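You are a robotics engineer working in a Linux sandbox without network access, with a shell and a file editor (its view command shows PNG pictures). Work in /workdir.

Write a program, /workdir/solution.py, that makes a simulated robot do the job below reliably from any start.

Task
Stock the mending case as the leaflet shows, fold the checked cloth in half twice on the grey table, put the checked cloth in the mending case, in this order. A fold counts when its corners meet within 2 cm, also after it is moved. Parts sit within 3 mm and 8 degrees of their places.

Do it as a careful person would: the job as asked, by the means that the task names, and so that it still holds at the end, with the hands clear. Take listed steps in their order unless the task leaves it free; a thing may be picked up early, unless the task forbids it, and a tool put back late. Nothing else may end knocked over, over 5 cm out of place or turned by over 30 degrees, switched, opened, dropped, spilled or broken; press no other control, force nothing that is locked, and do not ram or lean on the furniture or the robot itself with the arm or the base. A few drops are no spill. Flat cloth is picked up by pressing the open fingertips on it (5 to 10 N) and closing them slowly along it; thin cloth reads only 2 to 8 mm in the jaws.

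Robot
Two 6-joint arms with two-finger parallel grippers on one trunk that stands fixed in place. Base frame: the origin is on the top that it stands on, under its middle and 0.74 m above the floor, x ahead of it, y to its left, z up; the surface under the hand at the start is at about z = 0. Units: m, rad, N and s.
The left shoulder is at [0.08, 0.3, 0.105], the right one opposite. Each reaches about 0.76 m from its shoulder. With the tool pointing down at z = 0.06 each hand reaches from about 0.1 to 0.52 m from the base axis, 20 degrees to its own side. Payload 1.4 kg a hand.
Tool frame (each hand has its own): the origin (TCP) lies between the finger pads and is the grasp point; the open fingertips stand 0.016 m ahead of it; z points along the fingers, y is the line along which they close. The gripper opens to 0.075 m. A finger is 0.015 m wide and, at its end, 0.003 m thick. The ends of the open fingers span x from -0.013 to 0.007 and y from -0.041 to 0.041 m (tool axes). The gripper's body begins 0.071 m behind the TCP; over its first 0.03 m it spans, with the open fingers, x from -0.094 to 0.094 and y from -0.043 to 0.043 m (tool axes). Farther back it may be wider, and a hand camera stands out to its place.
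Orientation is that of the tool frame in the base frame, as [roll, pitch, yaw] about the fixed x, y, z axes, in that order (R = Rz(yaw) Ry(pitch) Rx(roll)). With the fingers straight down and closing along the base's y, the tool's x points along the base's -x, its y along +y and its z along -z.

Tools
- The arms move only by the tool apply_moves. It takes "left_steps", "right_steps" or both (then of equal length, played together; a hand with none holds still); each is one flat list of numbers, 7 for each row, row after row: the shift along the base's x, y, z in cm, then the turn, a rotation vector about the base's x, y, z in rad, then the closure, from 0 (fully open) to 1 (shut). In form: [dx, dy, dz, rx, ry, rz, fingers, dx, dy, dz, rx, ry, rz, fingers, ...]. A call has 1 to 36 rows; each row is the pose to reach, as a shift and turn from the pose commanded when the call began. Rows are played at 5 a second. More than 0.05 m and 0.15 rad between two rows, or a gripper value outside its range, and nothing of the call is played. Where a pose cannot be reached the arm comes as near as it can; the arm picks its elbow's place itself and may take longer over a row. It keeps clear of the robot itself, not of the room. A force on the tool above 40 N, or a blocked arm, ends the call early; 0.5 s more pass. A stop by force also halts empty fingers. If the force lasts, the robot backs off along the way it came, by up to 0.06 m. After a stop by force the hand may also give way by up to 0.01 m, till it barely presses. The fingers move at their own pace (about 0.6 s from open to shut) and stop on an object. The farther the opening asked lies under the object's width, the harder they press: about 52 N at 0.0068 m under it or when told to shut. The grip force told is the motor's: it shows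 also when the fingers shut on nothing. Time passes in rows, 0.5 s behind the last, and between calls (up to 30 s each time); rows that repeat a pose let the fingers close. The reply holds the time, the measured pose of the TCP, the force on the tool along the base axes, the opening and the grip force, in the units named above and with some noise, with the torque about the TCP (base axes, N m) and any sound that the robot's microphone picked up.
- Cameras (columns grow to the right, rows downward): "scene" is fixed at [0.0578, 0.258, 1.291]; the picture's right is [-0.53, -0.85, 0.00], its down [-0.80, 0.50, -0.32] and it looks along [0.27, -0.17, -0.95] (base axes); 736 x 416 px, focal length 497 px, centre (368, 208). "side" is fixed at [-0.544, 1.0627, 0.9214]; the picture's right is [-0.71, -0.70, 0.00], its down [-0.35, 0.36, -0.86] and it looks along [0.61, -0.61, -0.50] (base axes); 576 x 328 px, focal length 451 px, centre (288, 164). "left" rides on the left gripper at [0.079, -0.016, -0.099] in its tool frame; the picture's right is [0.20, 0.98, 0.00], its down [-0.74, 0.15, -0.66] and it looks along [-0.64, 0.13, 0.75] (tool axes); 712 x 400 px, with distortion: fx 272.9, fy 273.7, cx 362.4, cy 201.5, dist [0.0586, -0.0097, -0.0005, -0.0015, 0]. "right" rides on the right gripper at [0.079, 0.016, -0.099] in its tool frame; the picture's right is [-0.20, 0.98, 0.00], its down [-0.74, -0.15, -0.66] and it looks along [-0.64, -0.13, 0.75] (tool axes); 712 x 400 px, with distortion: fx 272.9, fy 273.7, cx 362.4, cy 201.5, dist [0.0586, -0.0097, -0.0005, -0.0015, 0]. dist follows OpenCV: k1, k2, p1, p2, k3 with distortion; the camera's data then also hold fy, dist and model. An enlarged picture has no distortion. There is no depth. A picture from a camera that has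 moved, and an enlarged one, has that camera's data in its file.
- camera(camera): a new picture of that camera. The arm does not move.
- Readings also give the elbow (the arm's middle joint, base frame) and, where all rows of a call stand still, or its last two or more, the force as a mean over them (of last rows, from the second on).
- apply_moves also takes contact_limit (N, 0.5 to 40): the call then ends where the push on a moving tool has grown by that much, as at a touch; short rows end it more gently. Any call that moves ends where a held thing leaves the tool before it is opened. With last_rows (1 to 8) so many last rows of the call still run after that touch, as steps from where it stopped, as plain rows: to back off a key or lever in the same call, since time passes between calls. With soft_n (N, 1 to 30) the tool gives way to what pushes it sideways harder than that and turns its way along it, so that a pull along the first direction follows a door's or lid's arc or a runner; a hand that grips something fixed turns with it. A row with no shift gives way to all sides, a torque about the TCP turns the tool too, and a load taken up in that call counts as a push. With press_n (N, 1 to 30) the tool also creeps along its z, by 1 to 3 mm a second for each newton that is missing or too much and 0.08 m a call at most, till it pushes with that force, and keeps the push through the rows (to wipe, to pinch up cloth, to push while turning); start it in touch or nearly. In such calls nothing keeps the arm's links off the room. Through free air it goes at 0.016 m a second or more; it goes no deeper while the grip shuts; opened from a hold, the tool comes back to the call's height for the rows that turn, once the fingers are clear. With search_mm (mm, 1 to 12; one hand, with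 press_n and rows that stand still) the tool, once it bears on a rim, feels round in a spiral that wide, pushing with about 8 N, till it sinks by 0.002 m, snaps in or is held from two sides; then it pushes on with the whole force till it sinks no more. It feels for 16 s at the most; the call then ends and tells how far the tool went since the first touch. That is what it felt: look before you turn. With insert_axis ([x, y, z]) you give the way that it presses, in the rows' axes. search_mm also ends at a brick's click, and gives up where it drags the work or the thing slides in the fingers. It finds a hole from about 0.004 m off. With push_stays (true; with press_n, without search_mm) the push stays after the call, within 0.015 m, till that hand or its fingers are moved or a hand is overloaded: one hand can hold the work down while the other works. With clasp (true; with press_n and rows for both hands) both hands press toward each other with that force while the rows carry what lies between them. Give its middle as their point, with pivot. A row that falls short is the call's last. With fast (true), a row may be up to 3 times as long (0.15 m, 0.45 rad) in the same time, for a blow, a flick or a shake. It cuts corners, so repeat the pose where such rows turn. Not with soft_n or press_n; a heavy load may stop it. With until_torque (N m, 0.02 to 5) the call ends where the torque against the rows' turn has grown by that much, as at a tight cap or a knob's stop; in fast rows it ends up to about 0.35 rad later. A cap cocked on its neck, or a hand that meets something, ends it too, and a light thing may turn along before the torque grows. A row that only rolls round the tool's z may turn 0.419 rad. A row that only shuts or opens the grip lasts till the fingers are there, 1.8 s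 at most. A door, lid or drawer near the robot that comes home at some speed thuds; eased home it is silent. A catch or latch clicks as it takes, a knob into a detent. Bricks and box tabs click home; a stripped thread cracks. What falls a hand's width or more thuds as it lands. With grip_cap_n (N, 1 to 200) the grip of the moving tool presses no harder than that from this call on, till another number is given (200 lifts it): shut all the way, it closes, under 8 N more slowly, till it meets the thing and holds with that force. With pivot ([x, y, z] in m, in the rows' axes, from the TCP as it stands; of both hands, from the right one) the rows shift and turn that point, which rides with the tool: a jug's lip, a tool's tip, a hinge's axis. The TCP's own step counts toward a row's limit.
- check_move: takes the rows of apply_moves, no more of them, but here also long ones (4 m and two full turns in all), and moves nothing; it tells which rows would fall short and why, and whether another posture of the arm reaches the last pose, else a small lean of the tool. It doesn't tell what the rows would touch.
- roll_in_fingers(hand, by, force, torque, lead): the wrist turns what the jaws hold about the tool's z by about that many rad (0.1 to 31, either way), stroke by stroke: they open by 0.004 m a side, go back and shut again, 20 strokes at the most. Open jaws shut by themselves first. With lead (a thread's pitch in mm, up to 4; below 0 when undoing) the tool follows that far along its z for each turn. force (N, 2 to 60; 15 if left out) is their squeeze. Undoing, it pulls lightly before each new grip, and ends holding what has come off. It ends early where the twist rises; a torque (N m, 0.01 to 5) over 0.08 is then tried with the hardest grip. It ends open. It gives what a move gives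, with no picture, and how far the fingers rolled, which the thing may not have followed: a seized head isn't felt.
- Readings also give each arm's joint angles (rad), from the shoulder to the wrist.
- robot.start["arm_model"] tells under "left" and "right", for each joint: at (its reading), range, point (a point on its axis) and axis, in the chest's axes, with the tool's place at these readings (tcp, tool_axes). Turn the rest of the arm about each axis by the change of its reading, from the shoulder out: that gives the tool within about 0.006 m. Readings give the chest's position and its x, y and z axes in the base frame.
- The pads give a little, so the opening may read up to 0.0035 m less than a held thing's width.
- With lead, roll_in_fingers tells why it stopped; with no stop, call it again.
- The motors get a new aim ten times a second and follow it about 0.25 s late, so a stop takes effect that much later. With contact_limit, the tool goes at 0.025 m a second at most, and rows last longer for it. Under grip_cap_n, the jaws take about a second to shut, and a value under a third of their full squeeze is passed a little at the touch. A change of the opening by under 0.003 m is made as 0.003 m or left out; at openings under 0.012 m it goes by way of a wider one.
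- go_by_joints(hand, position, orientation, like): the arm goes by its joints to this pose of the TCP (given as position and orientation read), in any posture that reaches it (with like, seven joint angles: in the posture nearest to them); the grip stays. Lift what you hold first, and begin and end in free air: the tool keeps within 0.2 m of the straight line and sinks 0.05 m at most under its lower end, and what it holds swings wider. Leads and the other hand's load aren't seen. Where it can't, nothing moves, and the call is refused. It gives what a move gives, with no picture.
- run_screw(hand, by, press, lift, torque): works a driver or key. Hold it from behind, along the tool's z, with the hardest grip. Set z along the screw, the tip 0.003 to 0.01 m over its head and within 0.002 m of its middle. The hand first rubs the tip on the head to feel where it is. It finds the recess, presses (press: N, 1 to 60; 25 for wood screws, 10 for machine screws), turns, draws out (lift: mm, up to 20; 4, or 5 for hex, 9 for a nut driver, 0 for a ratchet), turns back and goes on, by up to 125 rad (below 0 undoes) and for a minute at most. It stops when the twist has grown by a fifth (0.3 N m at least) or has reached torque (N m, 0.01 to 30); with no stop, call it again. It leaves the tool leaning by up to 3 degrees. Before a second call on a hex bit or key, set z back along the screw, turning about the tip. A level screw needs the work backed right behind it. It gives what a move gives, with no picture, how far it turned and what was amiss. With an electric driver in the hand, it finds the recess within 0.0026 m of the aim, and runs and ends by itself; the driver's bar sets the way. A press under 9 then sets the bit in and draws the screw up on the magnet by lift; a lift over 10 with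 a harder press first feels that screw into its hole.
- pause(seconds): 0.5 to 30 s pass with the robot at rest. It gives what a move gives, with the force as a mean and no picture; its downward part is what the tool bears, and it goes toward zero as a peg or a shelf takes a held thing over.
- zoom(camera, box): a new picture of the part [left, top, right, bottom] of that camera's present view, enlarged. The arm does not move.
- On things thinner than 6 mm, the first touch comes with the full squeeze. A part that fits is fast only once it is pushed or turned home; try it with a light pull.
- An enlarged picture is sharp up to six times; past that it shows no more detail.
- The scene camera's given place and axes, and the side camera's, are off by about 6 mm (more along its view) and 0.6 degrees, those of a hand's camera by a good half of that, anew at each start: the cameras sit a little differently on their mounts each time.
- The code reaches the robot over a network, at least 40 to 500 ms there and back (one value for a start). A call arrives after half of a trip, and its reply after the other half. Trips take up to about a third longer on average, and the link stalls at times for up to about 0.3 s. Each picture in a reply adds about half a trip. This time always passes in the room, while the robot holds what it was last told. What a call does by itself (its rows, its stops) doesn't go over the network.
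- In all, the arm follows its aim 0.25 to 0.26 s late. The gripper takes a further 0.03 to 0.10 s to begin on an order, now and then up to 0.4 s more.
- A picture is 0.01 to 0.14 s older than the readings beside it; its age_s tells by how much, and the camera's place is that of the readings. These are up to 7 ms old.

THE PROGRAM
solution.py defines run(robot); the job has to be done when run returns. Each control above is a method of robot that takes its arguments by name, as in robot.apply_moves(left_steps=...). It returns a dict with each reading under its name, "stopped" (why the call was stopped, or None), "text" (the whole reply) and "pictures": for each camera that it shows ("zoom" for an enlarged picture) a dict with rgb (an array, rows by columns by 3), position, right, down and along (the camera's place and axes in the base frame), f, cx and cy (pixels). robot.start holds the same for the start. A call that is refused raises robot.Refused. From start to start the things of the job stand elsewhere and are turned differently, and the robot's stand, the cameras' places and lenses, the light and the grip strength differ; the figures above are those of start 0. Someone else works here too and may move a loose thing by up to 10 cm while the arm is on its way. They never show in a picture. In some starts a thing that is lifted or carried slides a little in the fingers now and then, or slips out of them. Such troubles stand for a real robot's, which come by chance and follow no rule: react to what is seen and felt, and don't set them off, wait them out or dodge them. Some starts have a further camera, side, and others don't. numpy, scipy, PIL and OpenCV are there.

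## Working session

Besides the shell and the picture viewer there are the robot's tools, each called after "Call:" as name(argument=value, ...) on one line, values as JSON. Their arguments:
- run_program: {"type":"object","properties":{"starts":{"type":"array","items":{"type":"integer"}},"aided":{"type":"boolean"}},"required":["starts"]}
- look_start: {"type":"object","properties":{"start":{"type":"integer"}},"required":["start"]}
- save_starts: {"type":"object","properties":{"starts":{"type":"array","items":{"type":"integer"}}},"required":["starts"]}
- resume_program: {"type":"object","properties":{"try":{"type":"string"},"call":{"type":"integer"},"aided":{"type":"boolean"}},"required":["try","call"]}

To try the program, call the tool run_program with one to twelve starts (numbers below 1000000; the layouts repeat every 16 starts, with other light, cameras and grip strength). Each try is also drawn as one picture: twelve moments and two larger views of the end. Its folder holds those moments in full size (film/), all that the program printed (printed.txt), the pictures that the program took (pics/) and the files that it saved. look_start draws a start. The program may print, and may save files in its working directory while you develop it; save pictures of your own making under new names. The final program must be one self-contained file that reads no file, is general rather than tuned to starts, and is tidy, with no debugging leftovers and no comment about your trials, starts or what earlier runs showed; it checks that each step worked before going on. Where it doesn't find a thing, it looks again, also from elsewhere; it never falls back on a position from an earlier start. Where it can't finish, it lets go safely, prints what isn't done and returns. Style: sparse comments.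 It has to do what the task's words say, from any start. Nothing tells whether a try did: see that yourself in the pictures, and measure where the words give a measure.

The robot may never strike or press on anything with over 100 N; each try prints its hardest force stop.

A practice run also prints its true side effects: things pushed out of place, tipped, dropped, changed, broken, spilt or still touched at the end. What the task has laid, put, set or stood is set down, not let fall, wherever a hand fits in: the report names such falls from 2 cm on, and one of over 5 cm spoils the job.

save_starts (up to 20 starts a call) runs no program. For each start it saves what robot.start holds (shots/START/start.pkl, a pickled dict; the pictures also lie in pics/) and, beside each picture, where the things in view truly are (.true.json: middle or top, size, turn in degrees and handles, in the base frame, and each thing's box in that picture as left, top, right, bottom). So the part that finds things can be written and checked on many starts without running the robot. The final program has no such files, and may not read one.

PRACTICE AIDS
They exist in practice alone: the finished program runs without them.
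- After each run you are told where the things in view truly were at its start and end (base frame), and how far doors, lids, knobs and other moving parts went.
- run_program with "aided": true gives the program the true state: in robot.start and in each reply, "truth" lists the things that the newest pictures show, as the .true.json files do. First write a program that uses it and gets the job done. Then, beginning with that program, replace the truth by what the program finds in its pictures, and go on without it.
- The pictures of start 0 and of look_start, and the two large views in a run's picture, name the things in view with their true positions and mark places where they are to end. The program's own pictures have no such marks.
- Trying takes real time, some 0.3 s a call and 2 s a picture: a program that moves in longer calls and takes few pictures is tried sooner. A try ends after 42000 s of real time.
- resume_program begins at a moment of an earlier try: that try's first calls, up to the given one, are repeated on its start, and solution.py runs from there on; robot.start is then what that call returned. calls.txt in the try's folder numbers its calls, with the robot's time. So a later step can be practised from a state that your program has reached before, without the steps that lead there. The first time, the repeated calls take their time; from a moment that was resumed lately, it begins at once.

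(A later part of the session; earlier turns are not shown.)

Call:
run_program(starts=[0,2,6,9,13,29,45,61,77,93,109,125], aided=true)

```text
start 0: the program ran to its end; ended at 544 s after 278 calls; force stops 0; side effects: none; picture: runs/154_start0/film.png
truly, at the start (base frame, m): cotton spool middle [0.608, -0.289, 0.017], turned -85.0 degrees; cotton spool middle [0.57, -0.341, 0.017], turned -99.0 degrees; cotton spool middle [0.171, -0.197, 0.017], turned 55.0 degrees; cotton spool middle [0.337, -0.315, 0.017], turned 88.0 degrees; cotton spool middle [0.617, -0.213, 0.017], turned -111.0 degrees; pin pot middle [0.293, -0.381, 0.013], turned 149.0 degrees; thimble middle [0.333, -0.47, 0.011], turned -112.0 degrees; needle tube middle [0.398, -0.299, 0.031], turned 33.0 degrees; tape measure middle [0.475, -0.467, 0.008], turned -158.0 degrees; checked cloth middle [0.386, 0.232, 0.001], its own corners [[0.227, 0.417, 0.002], [0.205, 0.084, 0.001], [0.536, 0.055, 0.001], [0.559, 0.388, 0.001]], 100% lying open; grey table top [0.348, 0.08, 0.0], turned -90.0 degrees; mending case top [0.441, -0.142, 0.005], turned -90.0 degrees; mending case middle [0.398, -0.142, 0.017], turned -90.0 degrees; mending kit leaflet middle [0.647, 0.203, 0.143], turned -90.0 degrees
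truly, at the end (base frame, m): cotton spool middle [0.608, -0.289, 0.017], turned -85.0 degrees; cotton spool middle [0.57, -0.341, 0.017], turned -99.0 degrees; cotton spool middle [0.171, -0.197, 0.017], turned 55.0 degrees; cotton spool middle [0.337, -0.315, 0.017], turned 88.0 degrees; cotton spool middle [0.617, -0.213, 0.017], turned -111.0 degrees; pin pot middle [0.293, -0.381, 0.013], turned 149.0 degrees; thimble middle [0.333, -0.47, 0.011], turned -112.0 degrees; needle tube middle [0.398, -0.299, 0.031], turned 33.0 degrees; tape measure middle [0.475, -0.467, 0.008], turned -158.0 degrees; checked cloth middle [0.453, -0.15, 0.009], its own corners [[0.388, -0.068, 0.018], [0.388, -0.059, 0.006], [0.395, -0.05, 0.007], [0.387, -0.059, 0.017]], 28% lying open; grey table top [0.348, 0.08, 0.0], turned -90.0 degrees; mending case top [0.441, -0.142, 0.005], turned -90.0 degrees; mending kit leaflet middle [0.647, 0.203, 0.143], turned -90.0 degrees

start 2: the program ran to its end; ended at 409 s after 284 calls; force stops 0; side effects: none; picture: runs/154_start2/film.png
truly, at the start (base frame, m): cotton spool middle [0.306, -0.59, 0.017], turned 42.0 degrees; cotton spool middle [0.118, -0.582, 0.017], turned -128.0 degrees; cotton spool middle [0.396, -0.587, 0.017], turned -150.0 degrees; cotton spool middle [-0.015, -0.398, 0.017], turned 23.0 degrees; cotton spool middle [0.114, -0.524, 0.017], turned 66.0 degrees; pin pot middle [0.403, -0.642, 0.013], turned 72.0 degrees; thimble middle [0.24, -0.616, 0.011], turned 137.0 degrees; needle tube middle [0.537, -0.478, 0.031], turned -17.0 degrees; tape measure middle [0.127, -0.659, 0.008], turned 171.0 degrees; checked cloth middle [0.277, -0.04, 0.001], its own corners [[0.059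, 0.07, 0.002], [0.166, -0.246, 0.001], [0.483, -0.146, 0.001], [0.377, 0.17, 0.001]], 100% lying open; grey table top [0.298, -0.17, 0.0], turned -90.0 degrees; mending case top [0.391, -0.392, 0.005], turned -90.0 degrees; mending case middle [0.348, -0.392, 0.017], turned -90.0 degrees; mending kit leaflet middle [0.613, -0.023, 0.143], turned -88.0 degrees
truly, at the end (base frame, m): cotton spool middle [0.306, -0.59, 0.017], turned 42.0 degrees; cotton spool middle [0.118, -0.582, 0.017], turned -128.0 degrees; cotton spool middle [0.396, -0.587, 0.017], turned -150.0 degrees; cotton spool middle [-0.015, -0.398, 0.017], turned 23.0 degrees; cotton spool middle [0.114, -0.524, 0.017], turned 66.0 degrees; pin pot middle [0.403, -0.642, 0.013], turned 72.0 degrees; thimble middle [0.24, -0.616, 0.011], turned 137.0 degrees; needle tube middle [0.537, -0.478, 0.031], turned -17.0 degrees; tape measure middle [0.127, -0.659, 0.008], turned 171.0 degrees; checked cloth middle [0.409, -0.392, 0.01], its own corners [[0.339, -0.311, 0.017], [0.336, -0.309, 0.006], [0.339, -0.302, 0.006], [0.34, -0.308, 0.015]], 27% lying open; grey table top [0.298, -0.17, 0.0], turned -90.0 degrees; mending case top [0.391, -0.392, 0.005], turned -90.0 degrees; mending case middle [0.348, -0.392, 0.017], turned -90.0 degrees

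start 6: the program ran to its end; ended at 491 s after 330 calls; force stops 0; side effects: none; picture: runs/154_start6/film.png
truly, at the start (base frame, m): cotton spool middle [0.381, -0.362, 0.017], turned -148.0 degrees; cotton spool middle [0.199, -0.219, 0.017], turned 176.0 degrees; cotton spool middle [0.358, -0.48, 0.017], turned -150.0 degrees; cotton spool middle [0.137, -0.377, 0.017], turned 28.0 degrees; cotton spool middle [0.444, -0.449, 0.017], turned 179.0 degrees; pin pot middle [0.237, -0.303, 0.013], turned 19.0 degrees; thimble middle [0.129, -0.243, 0.011], turned -41.0 degrees; needle tube middle [0.496, -0.3, 0.031], turned -67.0 degrees; tape measure middle [0.555, -0.318, 0.008], turned -37.0 degrees; checked cloth middle [0.4, 0.235, 0.001], its own corners [[0.222, 0.401, 0.002], [0.237, 0.067, 0.001], [0.569, 0.076, 0.001], [0.554, 0.409, 0.001]], 100% lying open; grey table top [0.348, 0.08, 0.0], turned -90.0 degrees; mending case top [0.441, -0.142, 0.005], turned -90.0 degrees; mending case middle [0.398, -0.142, 0.017], turned -90.0 degrees; mending kit leaflet middle [0.666, 0.253, 0.143], turned -89.0 degrees
truly, at the end (base frame, m): cotton spool middle [0.381, -0.362, 0.017], turned -148.0 degrees; cotton spool middle [0.199, -0.219, 0.017], turned 176.0 degrees; cotton spool middle [0.358, -0.48, 0.017], turned -150.0 degrees; cotton spool middle [0.137, -0.377, 0.017], turned 28.0 degrees; cotton spool middle [0.444, -0.449, 0.017], turned 179.0 degrees; pin pot middle [0.237, -0.303, 0.013], turned 19.0 degrees; thimble middle [0.129, -0.243, 0.011], turned -41.0 degrees; needle tube middle [0.496, -0.3, 0.031], turned -67.0 degrees; tape measure middle [0.555, -0.318, 0.008], turned -37.0 degrees; checked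 cloth middle [0.432, -0.136, 0.01], its own corners [[0.355, -0.062, 0.019], [0.354, -0.052, 0.007], [0.362, -0.051, 0.007], [0.357, -0.058, 0.019]], 26% lying open; grey table top [0.348, 0.08, 0.0], turned -90.0 degrees; mending case top [0.441, -0.142, 0.005], turned -90.0 degrees; mending case middle [0.398, -0.142, 0.017], turned -90.0 degrees

start 9: the program ran to its end; ended at 408 s after 231 calls; force stops 0; side effects: none; picture: runs/154_start9/film.png
truly, at the start (base frame, m): cotton spool middle [0.367, -0.557, 0.017], turned -92.0 degrees; cotton spool middle [0.422, -0.606, 0.017], turned 103.0 degrees; cotton spool middle [0.454, -0.67, 0.017], turned 170.0 degrees; cotton spool middle [0.14, -0.508, 0.017], turned 2.0 degrees; cotton spool middle [0.188, -0.489, 0.017], turned 12.0 degrees; pin pot middle [0.661, -0.443, 0.013], turned 84.0 degrees; thimble middle [0.395, -0.515, 0.011], turned 91.0 degrees; needle tube middle [0.45, -0.559, 0.031], turned -173.0 degrees; tape measure middle [0.298, -0.525, 0.008], turned -175.0 degrees; checked cloth middle [0.336, 0.042, 0.001], its own corners [[0.105, 0.118, 0.002], [0.256, -0.179, 0.001], [0.555, -0.034, 0.001], [0.404, 0.264, 0.001]], 100% lying open; grey table top [0.348, -0.12, 0.0], turned -90.0 degrees; mending case top [0.441, -0.342, 0.005], turned -90.0 degrees; mending kit leaflet middle [0.66, 0.069, 0.143], turned -92.0 degrees; mending case middle [0.398, -0.342, 0.017], turned -90.0 degrees
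truly, at the end (base frame, m): cotton spool middle [0.367, -0.557, 0.017], turned -92.0 degrees; cotton spool middle [0.422, -0.606, 0.017], turned 103.0 degrees; cotton spool middle [0.454, -0.67, 0.017], turned 170.0 degrees; cotton spool middle [0.14, -0.508, 0.017], turned 2.0 degrees; cotton spool middle [0.188, -0.489, 0.017], turned 12.0 degrees; pin pot middle [0.661, -0.443, 0.013], turned 84.0 degrees; thimble middle [0.395, -0.515, 0.011], turned 91.0 degrees; needle tube middle [0.45, -0.559, 0.031], turned -173.0 degrees; tape measure middle [0.298, -0.525, 0.008], turned -175.0 degrees; checked cloth middle [0.463, -0.349, 0.01], its own corners [[0.39, -0.267, 0.016], [0.389, -0.269, 0.006], [0.395, -0.262, 0.006], [0.387, -0.263, 0.015]], 28% lying open; grey table top [0.348, -0.12, 0.0], turned -90.0 degrees; mending case top [0.441, -0.342, 0.005], turned -90.0 degrees; mending kit leaflet middle [0.66, 0.069, 0.143], turned -92.0 degrees; mending case middle [0.398, -0.342, 0.017], turned -90.0 degrees

start 13: the program ran to its end; ended at 399 s after 246 calls; force stops 0; side effects: none; picture: runs/154_start13/film.png
truly, at the start (base frame, m): cotton spool middle [0.056, -0.473, 0.017], turned -27.0 degrees; cotton spool middle [0.288, -0.62, 0.017], turned 107.0 degrees; cotton spool middle [0.468, -0.498, 0.017], turned 150.0 degrees; cotton spool middle [0.14, -0.47, 0.017], turned 128.0 degrees; cotton spool middle [0.198, -0.545, 0.017], turned -156.0 degrees; pin pot middle [0.396, -0.567, 0.013], turned 113.0 degrees; thimble middle [0.585, -0.343, 0.011], turned 150.0 degrees; needle tube middle [0.487, -0.581, 0.031], turned -117.0 degrees; tape measure middle [0.256, -0.475, 0.008], turned 70.0 degrees;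 checked cloth middle [0.334, 0.066, 0.001], its own corners [[0.168, 0.244, 0.002], [0.159, -0.089, 0.001], [0.491, -0.105, 0.001], [0.5, 0.229, 0.001]], 100% lying open; grey table top [0.298, -0.07, 0.0], turned -90.0 degrees; mending case top [0.391, -0.292, 0.005], turned -90.0 degrees; mending kit leaflet middle [0.613, 0.055, 0.143], turned -87.0 degrees
truly, at the end (base frame, m): cotton spool middle [0.056, -0.473, 0.017], turned -27.0 degrees; cotton spool middle [0.288, -0.62, 0.017], turned 107.0 degrees; cotton spool middle [0.468, -0.498, 0.017], turned 150.0 degrees; cotton spool middle [0.14, -0.47, 0.017], turned 128.0 degrees; cotton spool middle [0.198, -0.545, 0.017], turned -156.0 degrees; pin pot middle [0.396, -0.567, 0.013], turned 113.0 degrees; thimble middle [0.585, -0.343, 0.011], turned 150.0 degrees; needle tube middle [0.487, -0.581, 0.031], turned -117.0 degrees; tape measure middle [0.256, -0.475, 0.008], turned 70.0 degrees; checked cloth middle [0.394, -0.287, 0.011], its own corners [[0.314, -0.214, 0.013], [0.331, -0.193, 0.007], [0.329, -0.199, 0.008], [0.336, -0.194, 0.013]], 27% lying open; grey table top [0.298, -0.07, 0.0], turned -90.0 degrees; mending case top [0.391, -0.292, 0.005], turned -90.0 degrees; mending kit leaflet middle [0.613, 0.055, 0.143], turned -87.0 degrees

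start 29: the program ran to its end; ended at 388 s after 245 calls; force stops 0; side effects: none; picture: runs/154_start29/film.png
truly, at the start (base frame, m): cotton spool middle [0.056, -0.473, 0.017], turned -27.0 degrees; cotton spool middle [0.288, -0.62, 0.017], turned 107.0 degrees; cotton spool middle [0.468, -0.498, 0.017], turned 150.0 degrees; cotton spool middle [0.14, -0.47, 0.017], turned 128.0 degrees; cotton spool middle [0.198, -0.545, 0.017], turned -156.0 degrees; pin pot middle [0.396, -0.567, 0.013], turned 113.0 degrees; thimble middle [0.585, -0.343, 0.011], turned 150.0 degrees; needle tube middle [0.487, -0.581, 0.031], turned -117.0 degrees; tape measure middle [0.256, -0.475, 0.008], turned 70.0 degrees; checked cloth middle [0.334, 0.066, 0.001], its own corners [[0.168, 0.244, 0.002], [0.159, -0.089, 0.001], [0.491, -0.105, 0.001], [0.5, 0.229, 0.001]], 100% lying open; grey table top [0.298, -0.07, 0.0], turned -90.0 degrees; mending case top [0.391, -0.292, 0.005], turned -90.0 degrees; mending kit leaflet middle [0.613, 0.055, 0.143], turned -87.0 degrees
truly, at the end (base frame, m): cotton spool middle [0.056, -0.473, 0.017], turned -27.0 degrees; cotton spool middle [0.288, -0.62, 0.017], turned 107.0 degrees; cotton spool middle [0.468, -0.498, 0.017], turned 150.0 degrees; cotton spool middle [0.14, -0.47, 0.017], turned 128.0 degrees; cotton spool middle [0.198, -0.545, 0.017], turned -156.0 degrees; pin pot middle [0.396, -0.567, 0.013], turned 113.0 degrees; thimble middle [0.585, -0.343, 0.011], turned 150.0 degrees; needle tube middle [0.487, -0.581, 0.031], turned -117.0 degrees; tape measure middle [0.256, -0.475, 0.008], turned 70.0 degrees; checked cloth middle [0.411, -0.302, 0.011], its own corners [[0.339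, -0.215, 0.017], [0.341, -0.22, 0.006], [0.345, -0.214, 0.007], [0.338, -0.214, 0.013]], 27% lying open; grey table top [0.298, -0.07, 0.0], turned -90.0 degrees; mending case top [0.391, -0.292, 0.005], turned -90.0 degrees

start 45: the program ran to its end; ended at 386 s after 248 calls; force stops 0; side effects: none; picture: runs/154_start45/film.png
truly, at the start (base frame, m): cotton spool middle [0.056, -0.473, 0.017], turned -27.0 degrees; cotton spool middle [0.288, -0.62, 0.017], turned 107.0 degrees; cotton spool middle [0.468, -0.498, 0.017], turned 150.0 degrees; cotton spool middle [0.14, -0.47, 0.017], turned 128.0 degrees; cotton spool middle [0.198, -0.545, 0.017], turned -156.0 degrees; pin pot middle [0.396, -0.567, 0.013], turned 113.0 degrees; thimble middle [0.585, -0.343, 0.011], turned 150.0 degrees; needle tube middle [0.487, -0.581, 0.031], turned -117.0 degrees; tape measure middle [0.256, -0.475, 0.008], turned 70.0 degrees; checked cloth middle [0.334, 0.066, 0.001], its own corners [[0.168, 0.244, 0.002], [0.159, -0.089, 0.001], [0.491, -0.105, 0.001], [0.5, 0.229, 0.001]], 100% lying open; grey table top [0.298, -0.07, 0.0], turned -90.0 degrees; mending case top [0.391, -0.292, 0.005], turned -90.0 degrees; mending kit leaflet middle [0.613, 0.055, 0.143], turned -87.0 degrees
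truly, at the end (base frame, m): cotton spool middle [0.056, -0.473, 0.017], turned -27.0 degrees; cotton spool middle [0.288, -0.62, 0.017], turned 107.0 degrees; cotton spool middle [0.468, -0.498, 0.017], turned 150.0 degrees; cotton spool middle [0.198, -0.545, 0.017], turned -156.0 degrees; pin pot middle [0.396, -0.567, 0.013], turned 113.0 degrees; thimble middle [0.585, -0.343, 0.011], turned 150.0 degrees; needle tube middle [0.487, -0.581, 0.031], turned -117.0 degrees; tape measure middle [0.256, -0.475, 0.008], turned 70.0 degrees; checked cloth middle [0.393, -0.286, 0.012], its own corners [[0.32, -0.204, 0.016], [0.318, -0.209, 0.006], [0.321, -0.206, 0.007], [0.321, -0.202, 0.014]], 25% lying open; grey table top [0.298, -0.07, 0.0], turned -90.0 degrees; mending case top [0.391, -0.292, 0.005], turned -90.0 degrees; mending kit leaflet middle [0.613, 0.055, 0.143], turned -87.0 degrees

start 61: the program ran to its end; ended at 372 s after 236 calls; force stops 0; side effects: none; picture: runs/154_start61/film.png
truly, at the start (base frame, m): cotton spool middle [0.056, -0.473, 0.017], turned -27.0 degrees; cotton spool middle [0.288, -0.62, 0.017], turned 107.0 degrees; cotton spool middle [0.468, -0.498, 0.017], turned 150.0 degrees; cotton spool middle [0.14, -0.47, 0.017], turned 128.0 degrees; cotton spool middle [0.198, -0.545, 0.017], turned -156.0 degrees; pin pot middle [0.396, -0.567, 0.013], turned 113.0 degrees; thimble middle [0.585, -0.343, 0.011], turned 150.0 degrees; needle tube middle [0.487, -0.581, 0.031], turned -117.0 degrees; tape measure middle [0.256, -0.475, 0.008], turned 70.0 degrees; checked cloth middle [0.334, 0.066, 0.001], its own corners [[0.168, 0.244, 0.002], [0.159, -0.089, 0.001], [0.491, -0.105,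 0.001], [0.5, 0.229, 0.001]], 100% lying open; grey table top [0.298, -0.07, 0.0], turned -90.0 degrees; mending case top [0.391, -0.292, 0.005], turned -90.0 degrees; mending kit leaflet middle [0.613, 0.055, 0.143], turned -87.0 degrees
truly, at the end (base frame, m): cotton spool middle [0.056, -0.473, 0.017], turned -27.0 degrees; cotton spool middle [0.288, -0.62, 0.017], turned 107.0 degrees; cotton spool middle [0.468, -0.498, 0.017], turned 150.0 degrees; cotton spool middle [0.14, -0.47, 0.017], turned 128.0 degrees; cotton spool middle [0.198, -0.545, 0.017], turned -156.0 degrees; pin pot middle [0.396, -0.567, 0.013], turned 113.0 degrees; thimble middle [0.585, -0.343, 0.011], turned 150.0 degrees; needle tube middle [0.487, -0.581, 0.031], turned -117.0 degrees; tape measure middle [0.256, -0.475, 0.008], turned 70.0 degrees; checked cloth middle [0.412, -0.304, 0.01], its own corners [[0.341, -0.221, 0.016], [0.338, -0.22, 0.006], [0.336, -0.222, 0.007], [0.353, -0.212, 0.014]], 26% lying open; grey table top [0.298, -0.07, 0.0], turned -90.0 degrees; mending case top [0.391, -0.292, 0.005], turned -90.0 degrees

start 77: the program ran to its end; ended at 365 s after 244 calls; force stops 0; side effects: none; picture: runs/154_start77/film.png
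truly, at the start (base frame, m): cotton spool middle [0.056, -0.473, 0.017], turned -27.0 degrees; cotton spool middle [0.288, -0.62, 0.017], turned 107.0 degrees; cotton spool middle [0.468, -0.498, 0.017], turned 150.0 degrees; cotton spool middle [0.14, -0.47, 0.017], turned 128.0 degrees; cotton spool middle [0.198, -0.545, 0.017], turned -156.0 degrees; pin pot middle [0.396, -0.567, 0.013], turned 113.0 degrees; thimble middle [0.585, -0.343, 0.011], turned 150.0 degrees; needle tube middle [0.487, -0.581, 0.031], turned -117.0 degrees; tape measure middle [0.256, -0.475, 0.008], turned 70.0 degrees; checked cloth middle [0.334, 0.066, 0.001], its own corners [[0.168, 0.244, 0.002], [0.159, -0.089, 0.001], [0.491, -0.105, 0.001], [0.5, 0.229, 0.001]], 100% lying open; grey table top [0.298, -0.07, 0.0], turned -90.0 degrees; mending case top [0.391, -0.292, 0.005], turned -90.0 degrees; mending kit leaflet middle [0.613, 0.055, 0.143], turned -87.0 degrees
truly, at the end (base frame, m): cotton spool middle [0.056, -0.473, 0.017], turned -27.0 degrees; cotton spool middle [0.288, -0.62, 0.017], turned 107.0 degrees; cotton spool middle [0.468, -0.498, 0.017], turned 150.0 degrees; cotton spool middle [0.14, -0.47, 0.017], turned 128.0 degrees; cotton spool middle [0.198, -0.545, 0.017], turned -156.0 degrees; pin pot middle [0.396, -0.567, 0.013], turned 113.0 degrees; thimble middle [0.585, -0.343, 0.011], turned 150.0 degrees; needle tube middle [0.487, -0.581, 0.031], turned -117.0 degrees; tape measure middle [0.256, -0.475, 0.008], turned 70.0 degrees; checked cloth middle [0.393, -0.286, 0.01], its own corners [[0.309, -0.208, 0.015], [0.316, -0.213, 0.006], [0.318, -0.206, 0.006], [0.316, -0.202, 0.013]], 27% lying open; grey table top [0.298, -0.07,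 0.0], turned -90.0 degrees; mending case top [0.391, -0.292, 0.005], turned -90.0 degrees; mending kit leaflet middle [0.613, 0.055, 0.143], turned -87.0 degrees; mending case middle [0.348, -0.292, 0.017], turned -90.0 degrees

start 93: the program ran to its end; ended at 359 s after 240 calls; force stops 0; side effects: none; picture: runs/154_start93/film.png
truly, at the start (base frame, m): cotton spool middle [0.056, -0.473, 0.017], turned -27.0 degrees; cotton spool middle [0.288, -0.62, 0.017], turned 107.0 degrees; cotton spool middle [0.468, -0.498, 0.017], turned 150.0 degrees; cotton spool middle [0.14, -0.47, 0.017], turned 128.0 degrees; cotton spool middle [0.198, -0.545, 0.017], turned -156.0 degrees; pin pot middle [0.396, -0.567, 0.013], turned 113.0 degrees; thimble middle [0.585, -0.343, 0.011], turned 150.0 degrees; needle tube middle [0.487, -0.581, 0.031], turned -117.0 degrees; tape measure middle [0.256, -0.475, 0.008], turned 70.0 degrees; checked cloth middle [0.334, 0.066, 0.001], its own corners [[0.168, 0.244, 0.002], [0.159, -0.089, 0.001], [0.491, -0.105, 0.001], [0.5, 0.229, 0.001]], 100% lying open; grey table top [0.298, -0.07, 0.0], turned -90.0 degrees; mending case top [0.391, -0.292, 0.005], turned -90.0 degrees; mending kit leaflet middle [0.613, 0.055, 0.143], turned -87.0 degrees
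truly, at the end (base frame, m): cotton spool middle [0.288, -0.62, 0.017], turned 107.0 degrees; cotton spool middle [0.468, -0.498, 0.017], turned 150.0 degrees; cotton spool middle [0.14, -0.47, 0.017], turned 128.0 degrees; cotton spool middle [0.198, -0.545, 0.017], turned -156.0 degrees; pin pot middle [0.396, -0.567, 0.013], turned 113.0 degrees; thimble middle [0.585, -0.343, 0.011], turned 150.0 degrees; needle tube middle [0.487, -0.581, 0.031], turned -117.0 degrees; tape measure middle [0.256, -0.475, 0.008], turned 70.0 degrees; checked cloth middle [0.404, -0.302, 0.01], its own corners [[0.325, -0.233, 0.019], [0.331, -0.219, 0.007], [0.325, -0.218, 0.007], [0.328, -0.221, 0.022]], 27% lying open; grey table top [0.298, -0.07, 0.0], turned -90.0 degrees; mending case top [0.391, -0.292, 0.005], turned -90.0 degrees; mending kit leaflet middle [0.613, 0.055, 0.143], turned -87.0 degrees

start 109: the program ran to its end; ended at 366 s after 246 calls; force stops 0; side effects: none; picture: runs/154_start109/film.png
truly, at the start (base frame, m): cotton spool middle [0.056, -0.473, 0.017], turned -27.0 degrees; cotton spool middle [0.288, -0.62, 0.017], turned 107.0 degrees; cotton spool middle [0.468, -0.498, 0.017], turned 150.0 degrees; cotton spool middle [0.14, -0.47, 0.017], turned 128.0 degrees; cotton spool middle [0.198, -0.545, 0.017], turned -156.0 degrees; pin pot middle [0.396, -0.567, 0.013], turned 113.0 degrees; thimble middle [0.585, -0.343, 0.011], turned 150.0 degrees; needle tube middle [0.487, -0.581, 0.031], turned -117.0 degrees; tape measure middle [0.256, -0.475, 0.008], turned 70.0 degrees; checked cloth middle [0.334, 0.066, 0.001], its own corners [[0.168, 0.244, 0.002], [0.159, -0.089, 0.001], [0.491, -0.105,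 0.001], [0.5, 0.229, 0.001]], 100% lying open; grey table top [0.298, -0.07, 0.0], turned -90.0 degrees; mending case top [0.391, -0.292, 0.005], turned -90.0 degrees; mending kit leaflet middle [0.613, 0.055, 0.143], turned -87.0 degrees
truly, at the end (base frame, m): cotton spool middle [0.056, -0.473, 0.017], turned -27.0 degrees; cotton spool middle [0.288, -0.62, 0.017], turned 107.0 degrees; cotton spool middle [0.468, -0.498, 0.017], turned 150.0 degrees; cotton spool middle [0.14, -0.47, 0.017], turned 128.0 degrees; cotton spool middle [0.198, -0.545, 0.017], turned -156.0 degrees; pin pot middle [0.396, -0.567, 0.013], turned 113.0 degrees; thimble middle [0.585, -0.343, 0.011], turned 150.0 degrees; needle tube middle [0.487, -0.581, 0.031], turned -117.0 degrees; tape measure middle [0.256, -0.475, 0.008], turned 70.0 degrees; checked cloth middle [0.406, -0.304, 0.009], its own corners [[0.335, -0.227, 0.017], [0.327, -0.225, 0.006], [0.327, -0.219, 0.008], [0.331, -0.22, 0.017]], 28% lying open; grey table top [0.298, -0.07, 0.0], turned -90.0 degrees; mending case top [0.391, -0.292, 0.005], turned -90.0 degrees

start 125: the program ran to its end; ended at 362 s after 247 calls; force stops 0; side effects: none; picture: runs/154_start125/film.png
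truly, at the start (base frame, m): cotton spool middle [0.056, -0.473, 0.017], turned -27.0 degrees; cotton spool middle [0.288, -0.62, 0.017], turned 107.0 degrees; cotton spool middle [0.468, -0.498, 0.017], turned 150.0 degrees; cotton spool middle [0.14, -0.47, 0.017], turned 128.0 degrees; cotton spool middle [0.198, -0.545, 0.017], turned -156.0 degrees; pin pot middle [0.396, -0.567, 0.013], turned 113.0 degrees; thimble middle [0.585, -0.343, 0.011], turned 150.0 degrees; needle tube middle [0.487, -0.581, 0.031], turned -117.0 degrees; tape measure middle [0.256, -0.475, 0.008], turned 70.0 degrees; checked cloth middle [0.334, 0.066, 0.001], its own corners [[0.168, 0.244, 0.002], [0.159, -0.089, 0.001], [0.491, -0.105, 0.001], [0.5, 0.229, 0.001]], 100% lying open; grey table top [0.298, -0.07, 0.0], turned -90.0 degrees; mending case top [0.391, -0.292, 0.005], turned -90.0 degrees; mending kit leaflet middle [0.613, 0.055, 0.143], turned -87.0 degrees; mending case middle [0.348, -0.292, 0.017], turned -90.0 degrees
truly, at the end (base frame, m): cotton spool middle [0.056, -0.473, 0.017], turned -27.0 degrees; cotton spool middle [0.288, -0.62, 0.017], turned 107.0 degrees; cotton spool middle [0.468, -0.498, 0.017], turned 150.0 degrees; cotton spool middle [0.14, -0.47, 0.017], turned 128.0 degrees; cotton spool middle [0.198, -0.545, 0.017], turned -156.0 degrees; pin pot middle [0.396, -0.567, 0.013], turned 113.0 degrees; thimble middle [0.585, -0.343, 0.011], turned 150.0 degrees; needle tube middle [0.487, -0.581, 0.031], turned -117.0 degrees; tape measure middle [0.256, -0.475, 0.008], turned 70.0 degrees; checked cloth middle [0.404, -0.308, 0.01], its own corners [[0.329, -0.23, 0.021], [0.326, -0.233, 0.006], [0.332, -0.223, 0.006], [0.329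, -0.225, 0.015]], 27% lying open; grey table top [0.298, -0.07, 0.0], turned -90.0 degrees; mending case top [0.391, -0.292, 0.005], turned -90.0 degrees
```

```bash
cd /workdir && python3 f11.py 154 s; grep -E "TROUBLE|CRASH" runs/154*/log.txt | cut -c1-150
```

```text
154/2 dp 31,18 in 33,32 tip -13,9 g 3.6 2.5 sz 11,7 L 20 > 0,16,8 0,6,12 M 18
154/125 dp 32,18 in 31,30 tip -13,7 g 2.2 1.9 sz 9,5 L 21 > 0,1,13 -6,-2,9 M 14
154/29 dp 33,18 in 31,33 tip -11,7 g 2.9 2.1 sz 10,16 L 22 > -3,-1,10 -2,-4,6 M 13
154/9 dp 33,18 in 30,31 tip -10,7 g 2.9 2.4 sz 13,15 L 18 > -2,-3,8 -4,-7,7 M 11
154/45 dp 34,21 in 30,28 tip -11,6 g 2.6 2.9 sz 11,22 L 28 > -4,8,8 -8,0,8 M 13
154/93 dp 34,23 in 30,33 tip -6,10 g 2.7 1.7 sz -2,-2 L 33 > 16,-1,12 2,-1,16 M 21
154/61 dp 34,23 in 29,28 tip -11,6 g 3.6 2.4 sz 10,24 L 34 > 0,1,10 -16,9,7 M 21
154/0 dp 34,21 in 28,22 tip -12,7 g 2.9 2.6 sz 11,13 L 22 > 10,-2,12 4,-6,10 M 18
154/6 dp 35,21 in 31,25 tip -8,2 g 2.0 2.5 sz -4,6 L 18 > 7,3,12 3,-1,15 M 16
154/13 dp 35,24 in 31,29 tip -7,9 g 2.6 2.2 sz 9,9 L 21 > 14,8,12 -10,4,8 M 24
154/109 dp 35,24 in 32,27 tip -9,6 g 2.7 2.7 sz 13,15 L 18 > -2,8,10 -4,0,12 M 13
154/77 dp 36,22 in 27,29 tip -8,10 g 4.2 2.6 sz 11,23 L 31 > -7,0,7 -10,-5,7 M 16
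0:22 109:14 125:16 13:29 2:14 29:12 45:11 6:17 61:20 77:13 9:12 93:19 runs/154_start6/log.txt:279 405s  TROUBLE the fingers did not catch the folded cloth [('persist', 2434), ('stow', 2408), ('draw_in', 2380), ('pinch_pe
```

```bash
cd /workdir && wc src/*.py && cat x/var.py && cat x/c19.py
```

```text
   199    845   6542 src/1_geometry.py
   295   1686  13779 src/2_vision.py
   137    713   6577 src/3_room.py
   248   1515  12117 src/4_parts.py
   467   2534  23583 src/5_robot.py
   415   2357  21557 src/6_stock.py
   678   4188  36463 src/7_cloth.py
    22     83    812 src/8_run.py
   108    928   7735 src/dev_hooks.py
  2569  14849 129165 total
_S=[0,2,6,9,13,29,45,61,77,93,109,125]
VAR={n:dict(step=.0032, look=1, stow=1) for i,n in enumerate(_S)}

def run(robot):
  try:
    n,rig=ready(robot); T.update(now=1,room=1); T.update(VAR.get(n,{})); dev('VAR',VAR.get(n)); virtual_parts(rig); f=Folder(rig)
    [setattr(SecondFold,k,v) for k,v in T.items() if k.isupper()]; [setattr(FirstFold,k[2:],v) for k,v in T.items() if k[:2]=='f_']
    f.persist(f.fold_twice)
    if T.get('stow'): f.persist(f.stow)
  except Exception as e: dev('CRASH',repr(e),[(x.name,x.lineno) for x in traceback.extract_tb(e.__traceback__)])
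```

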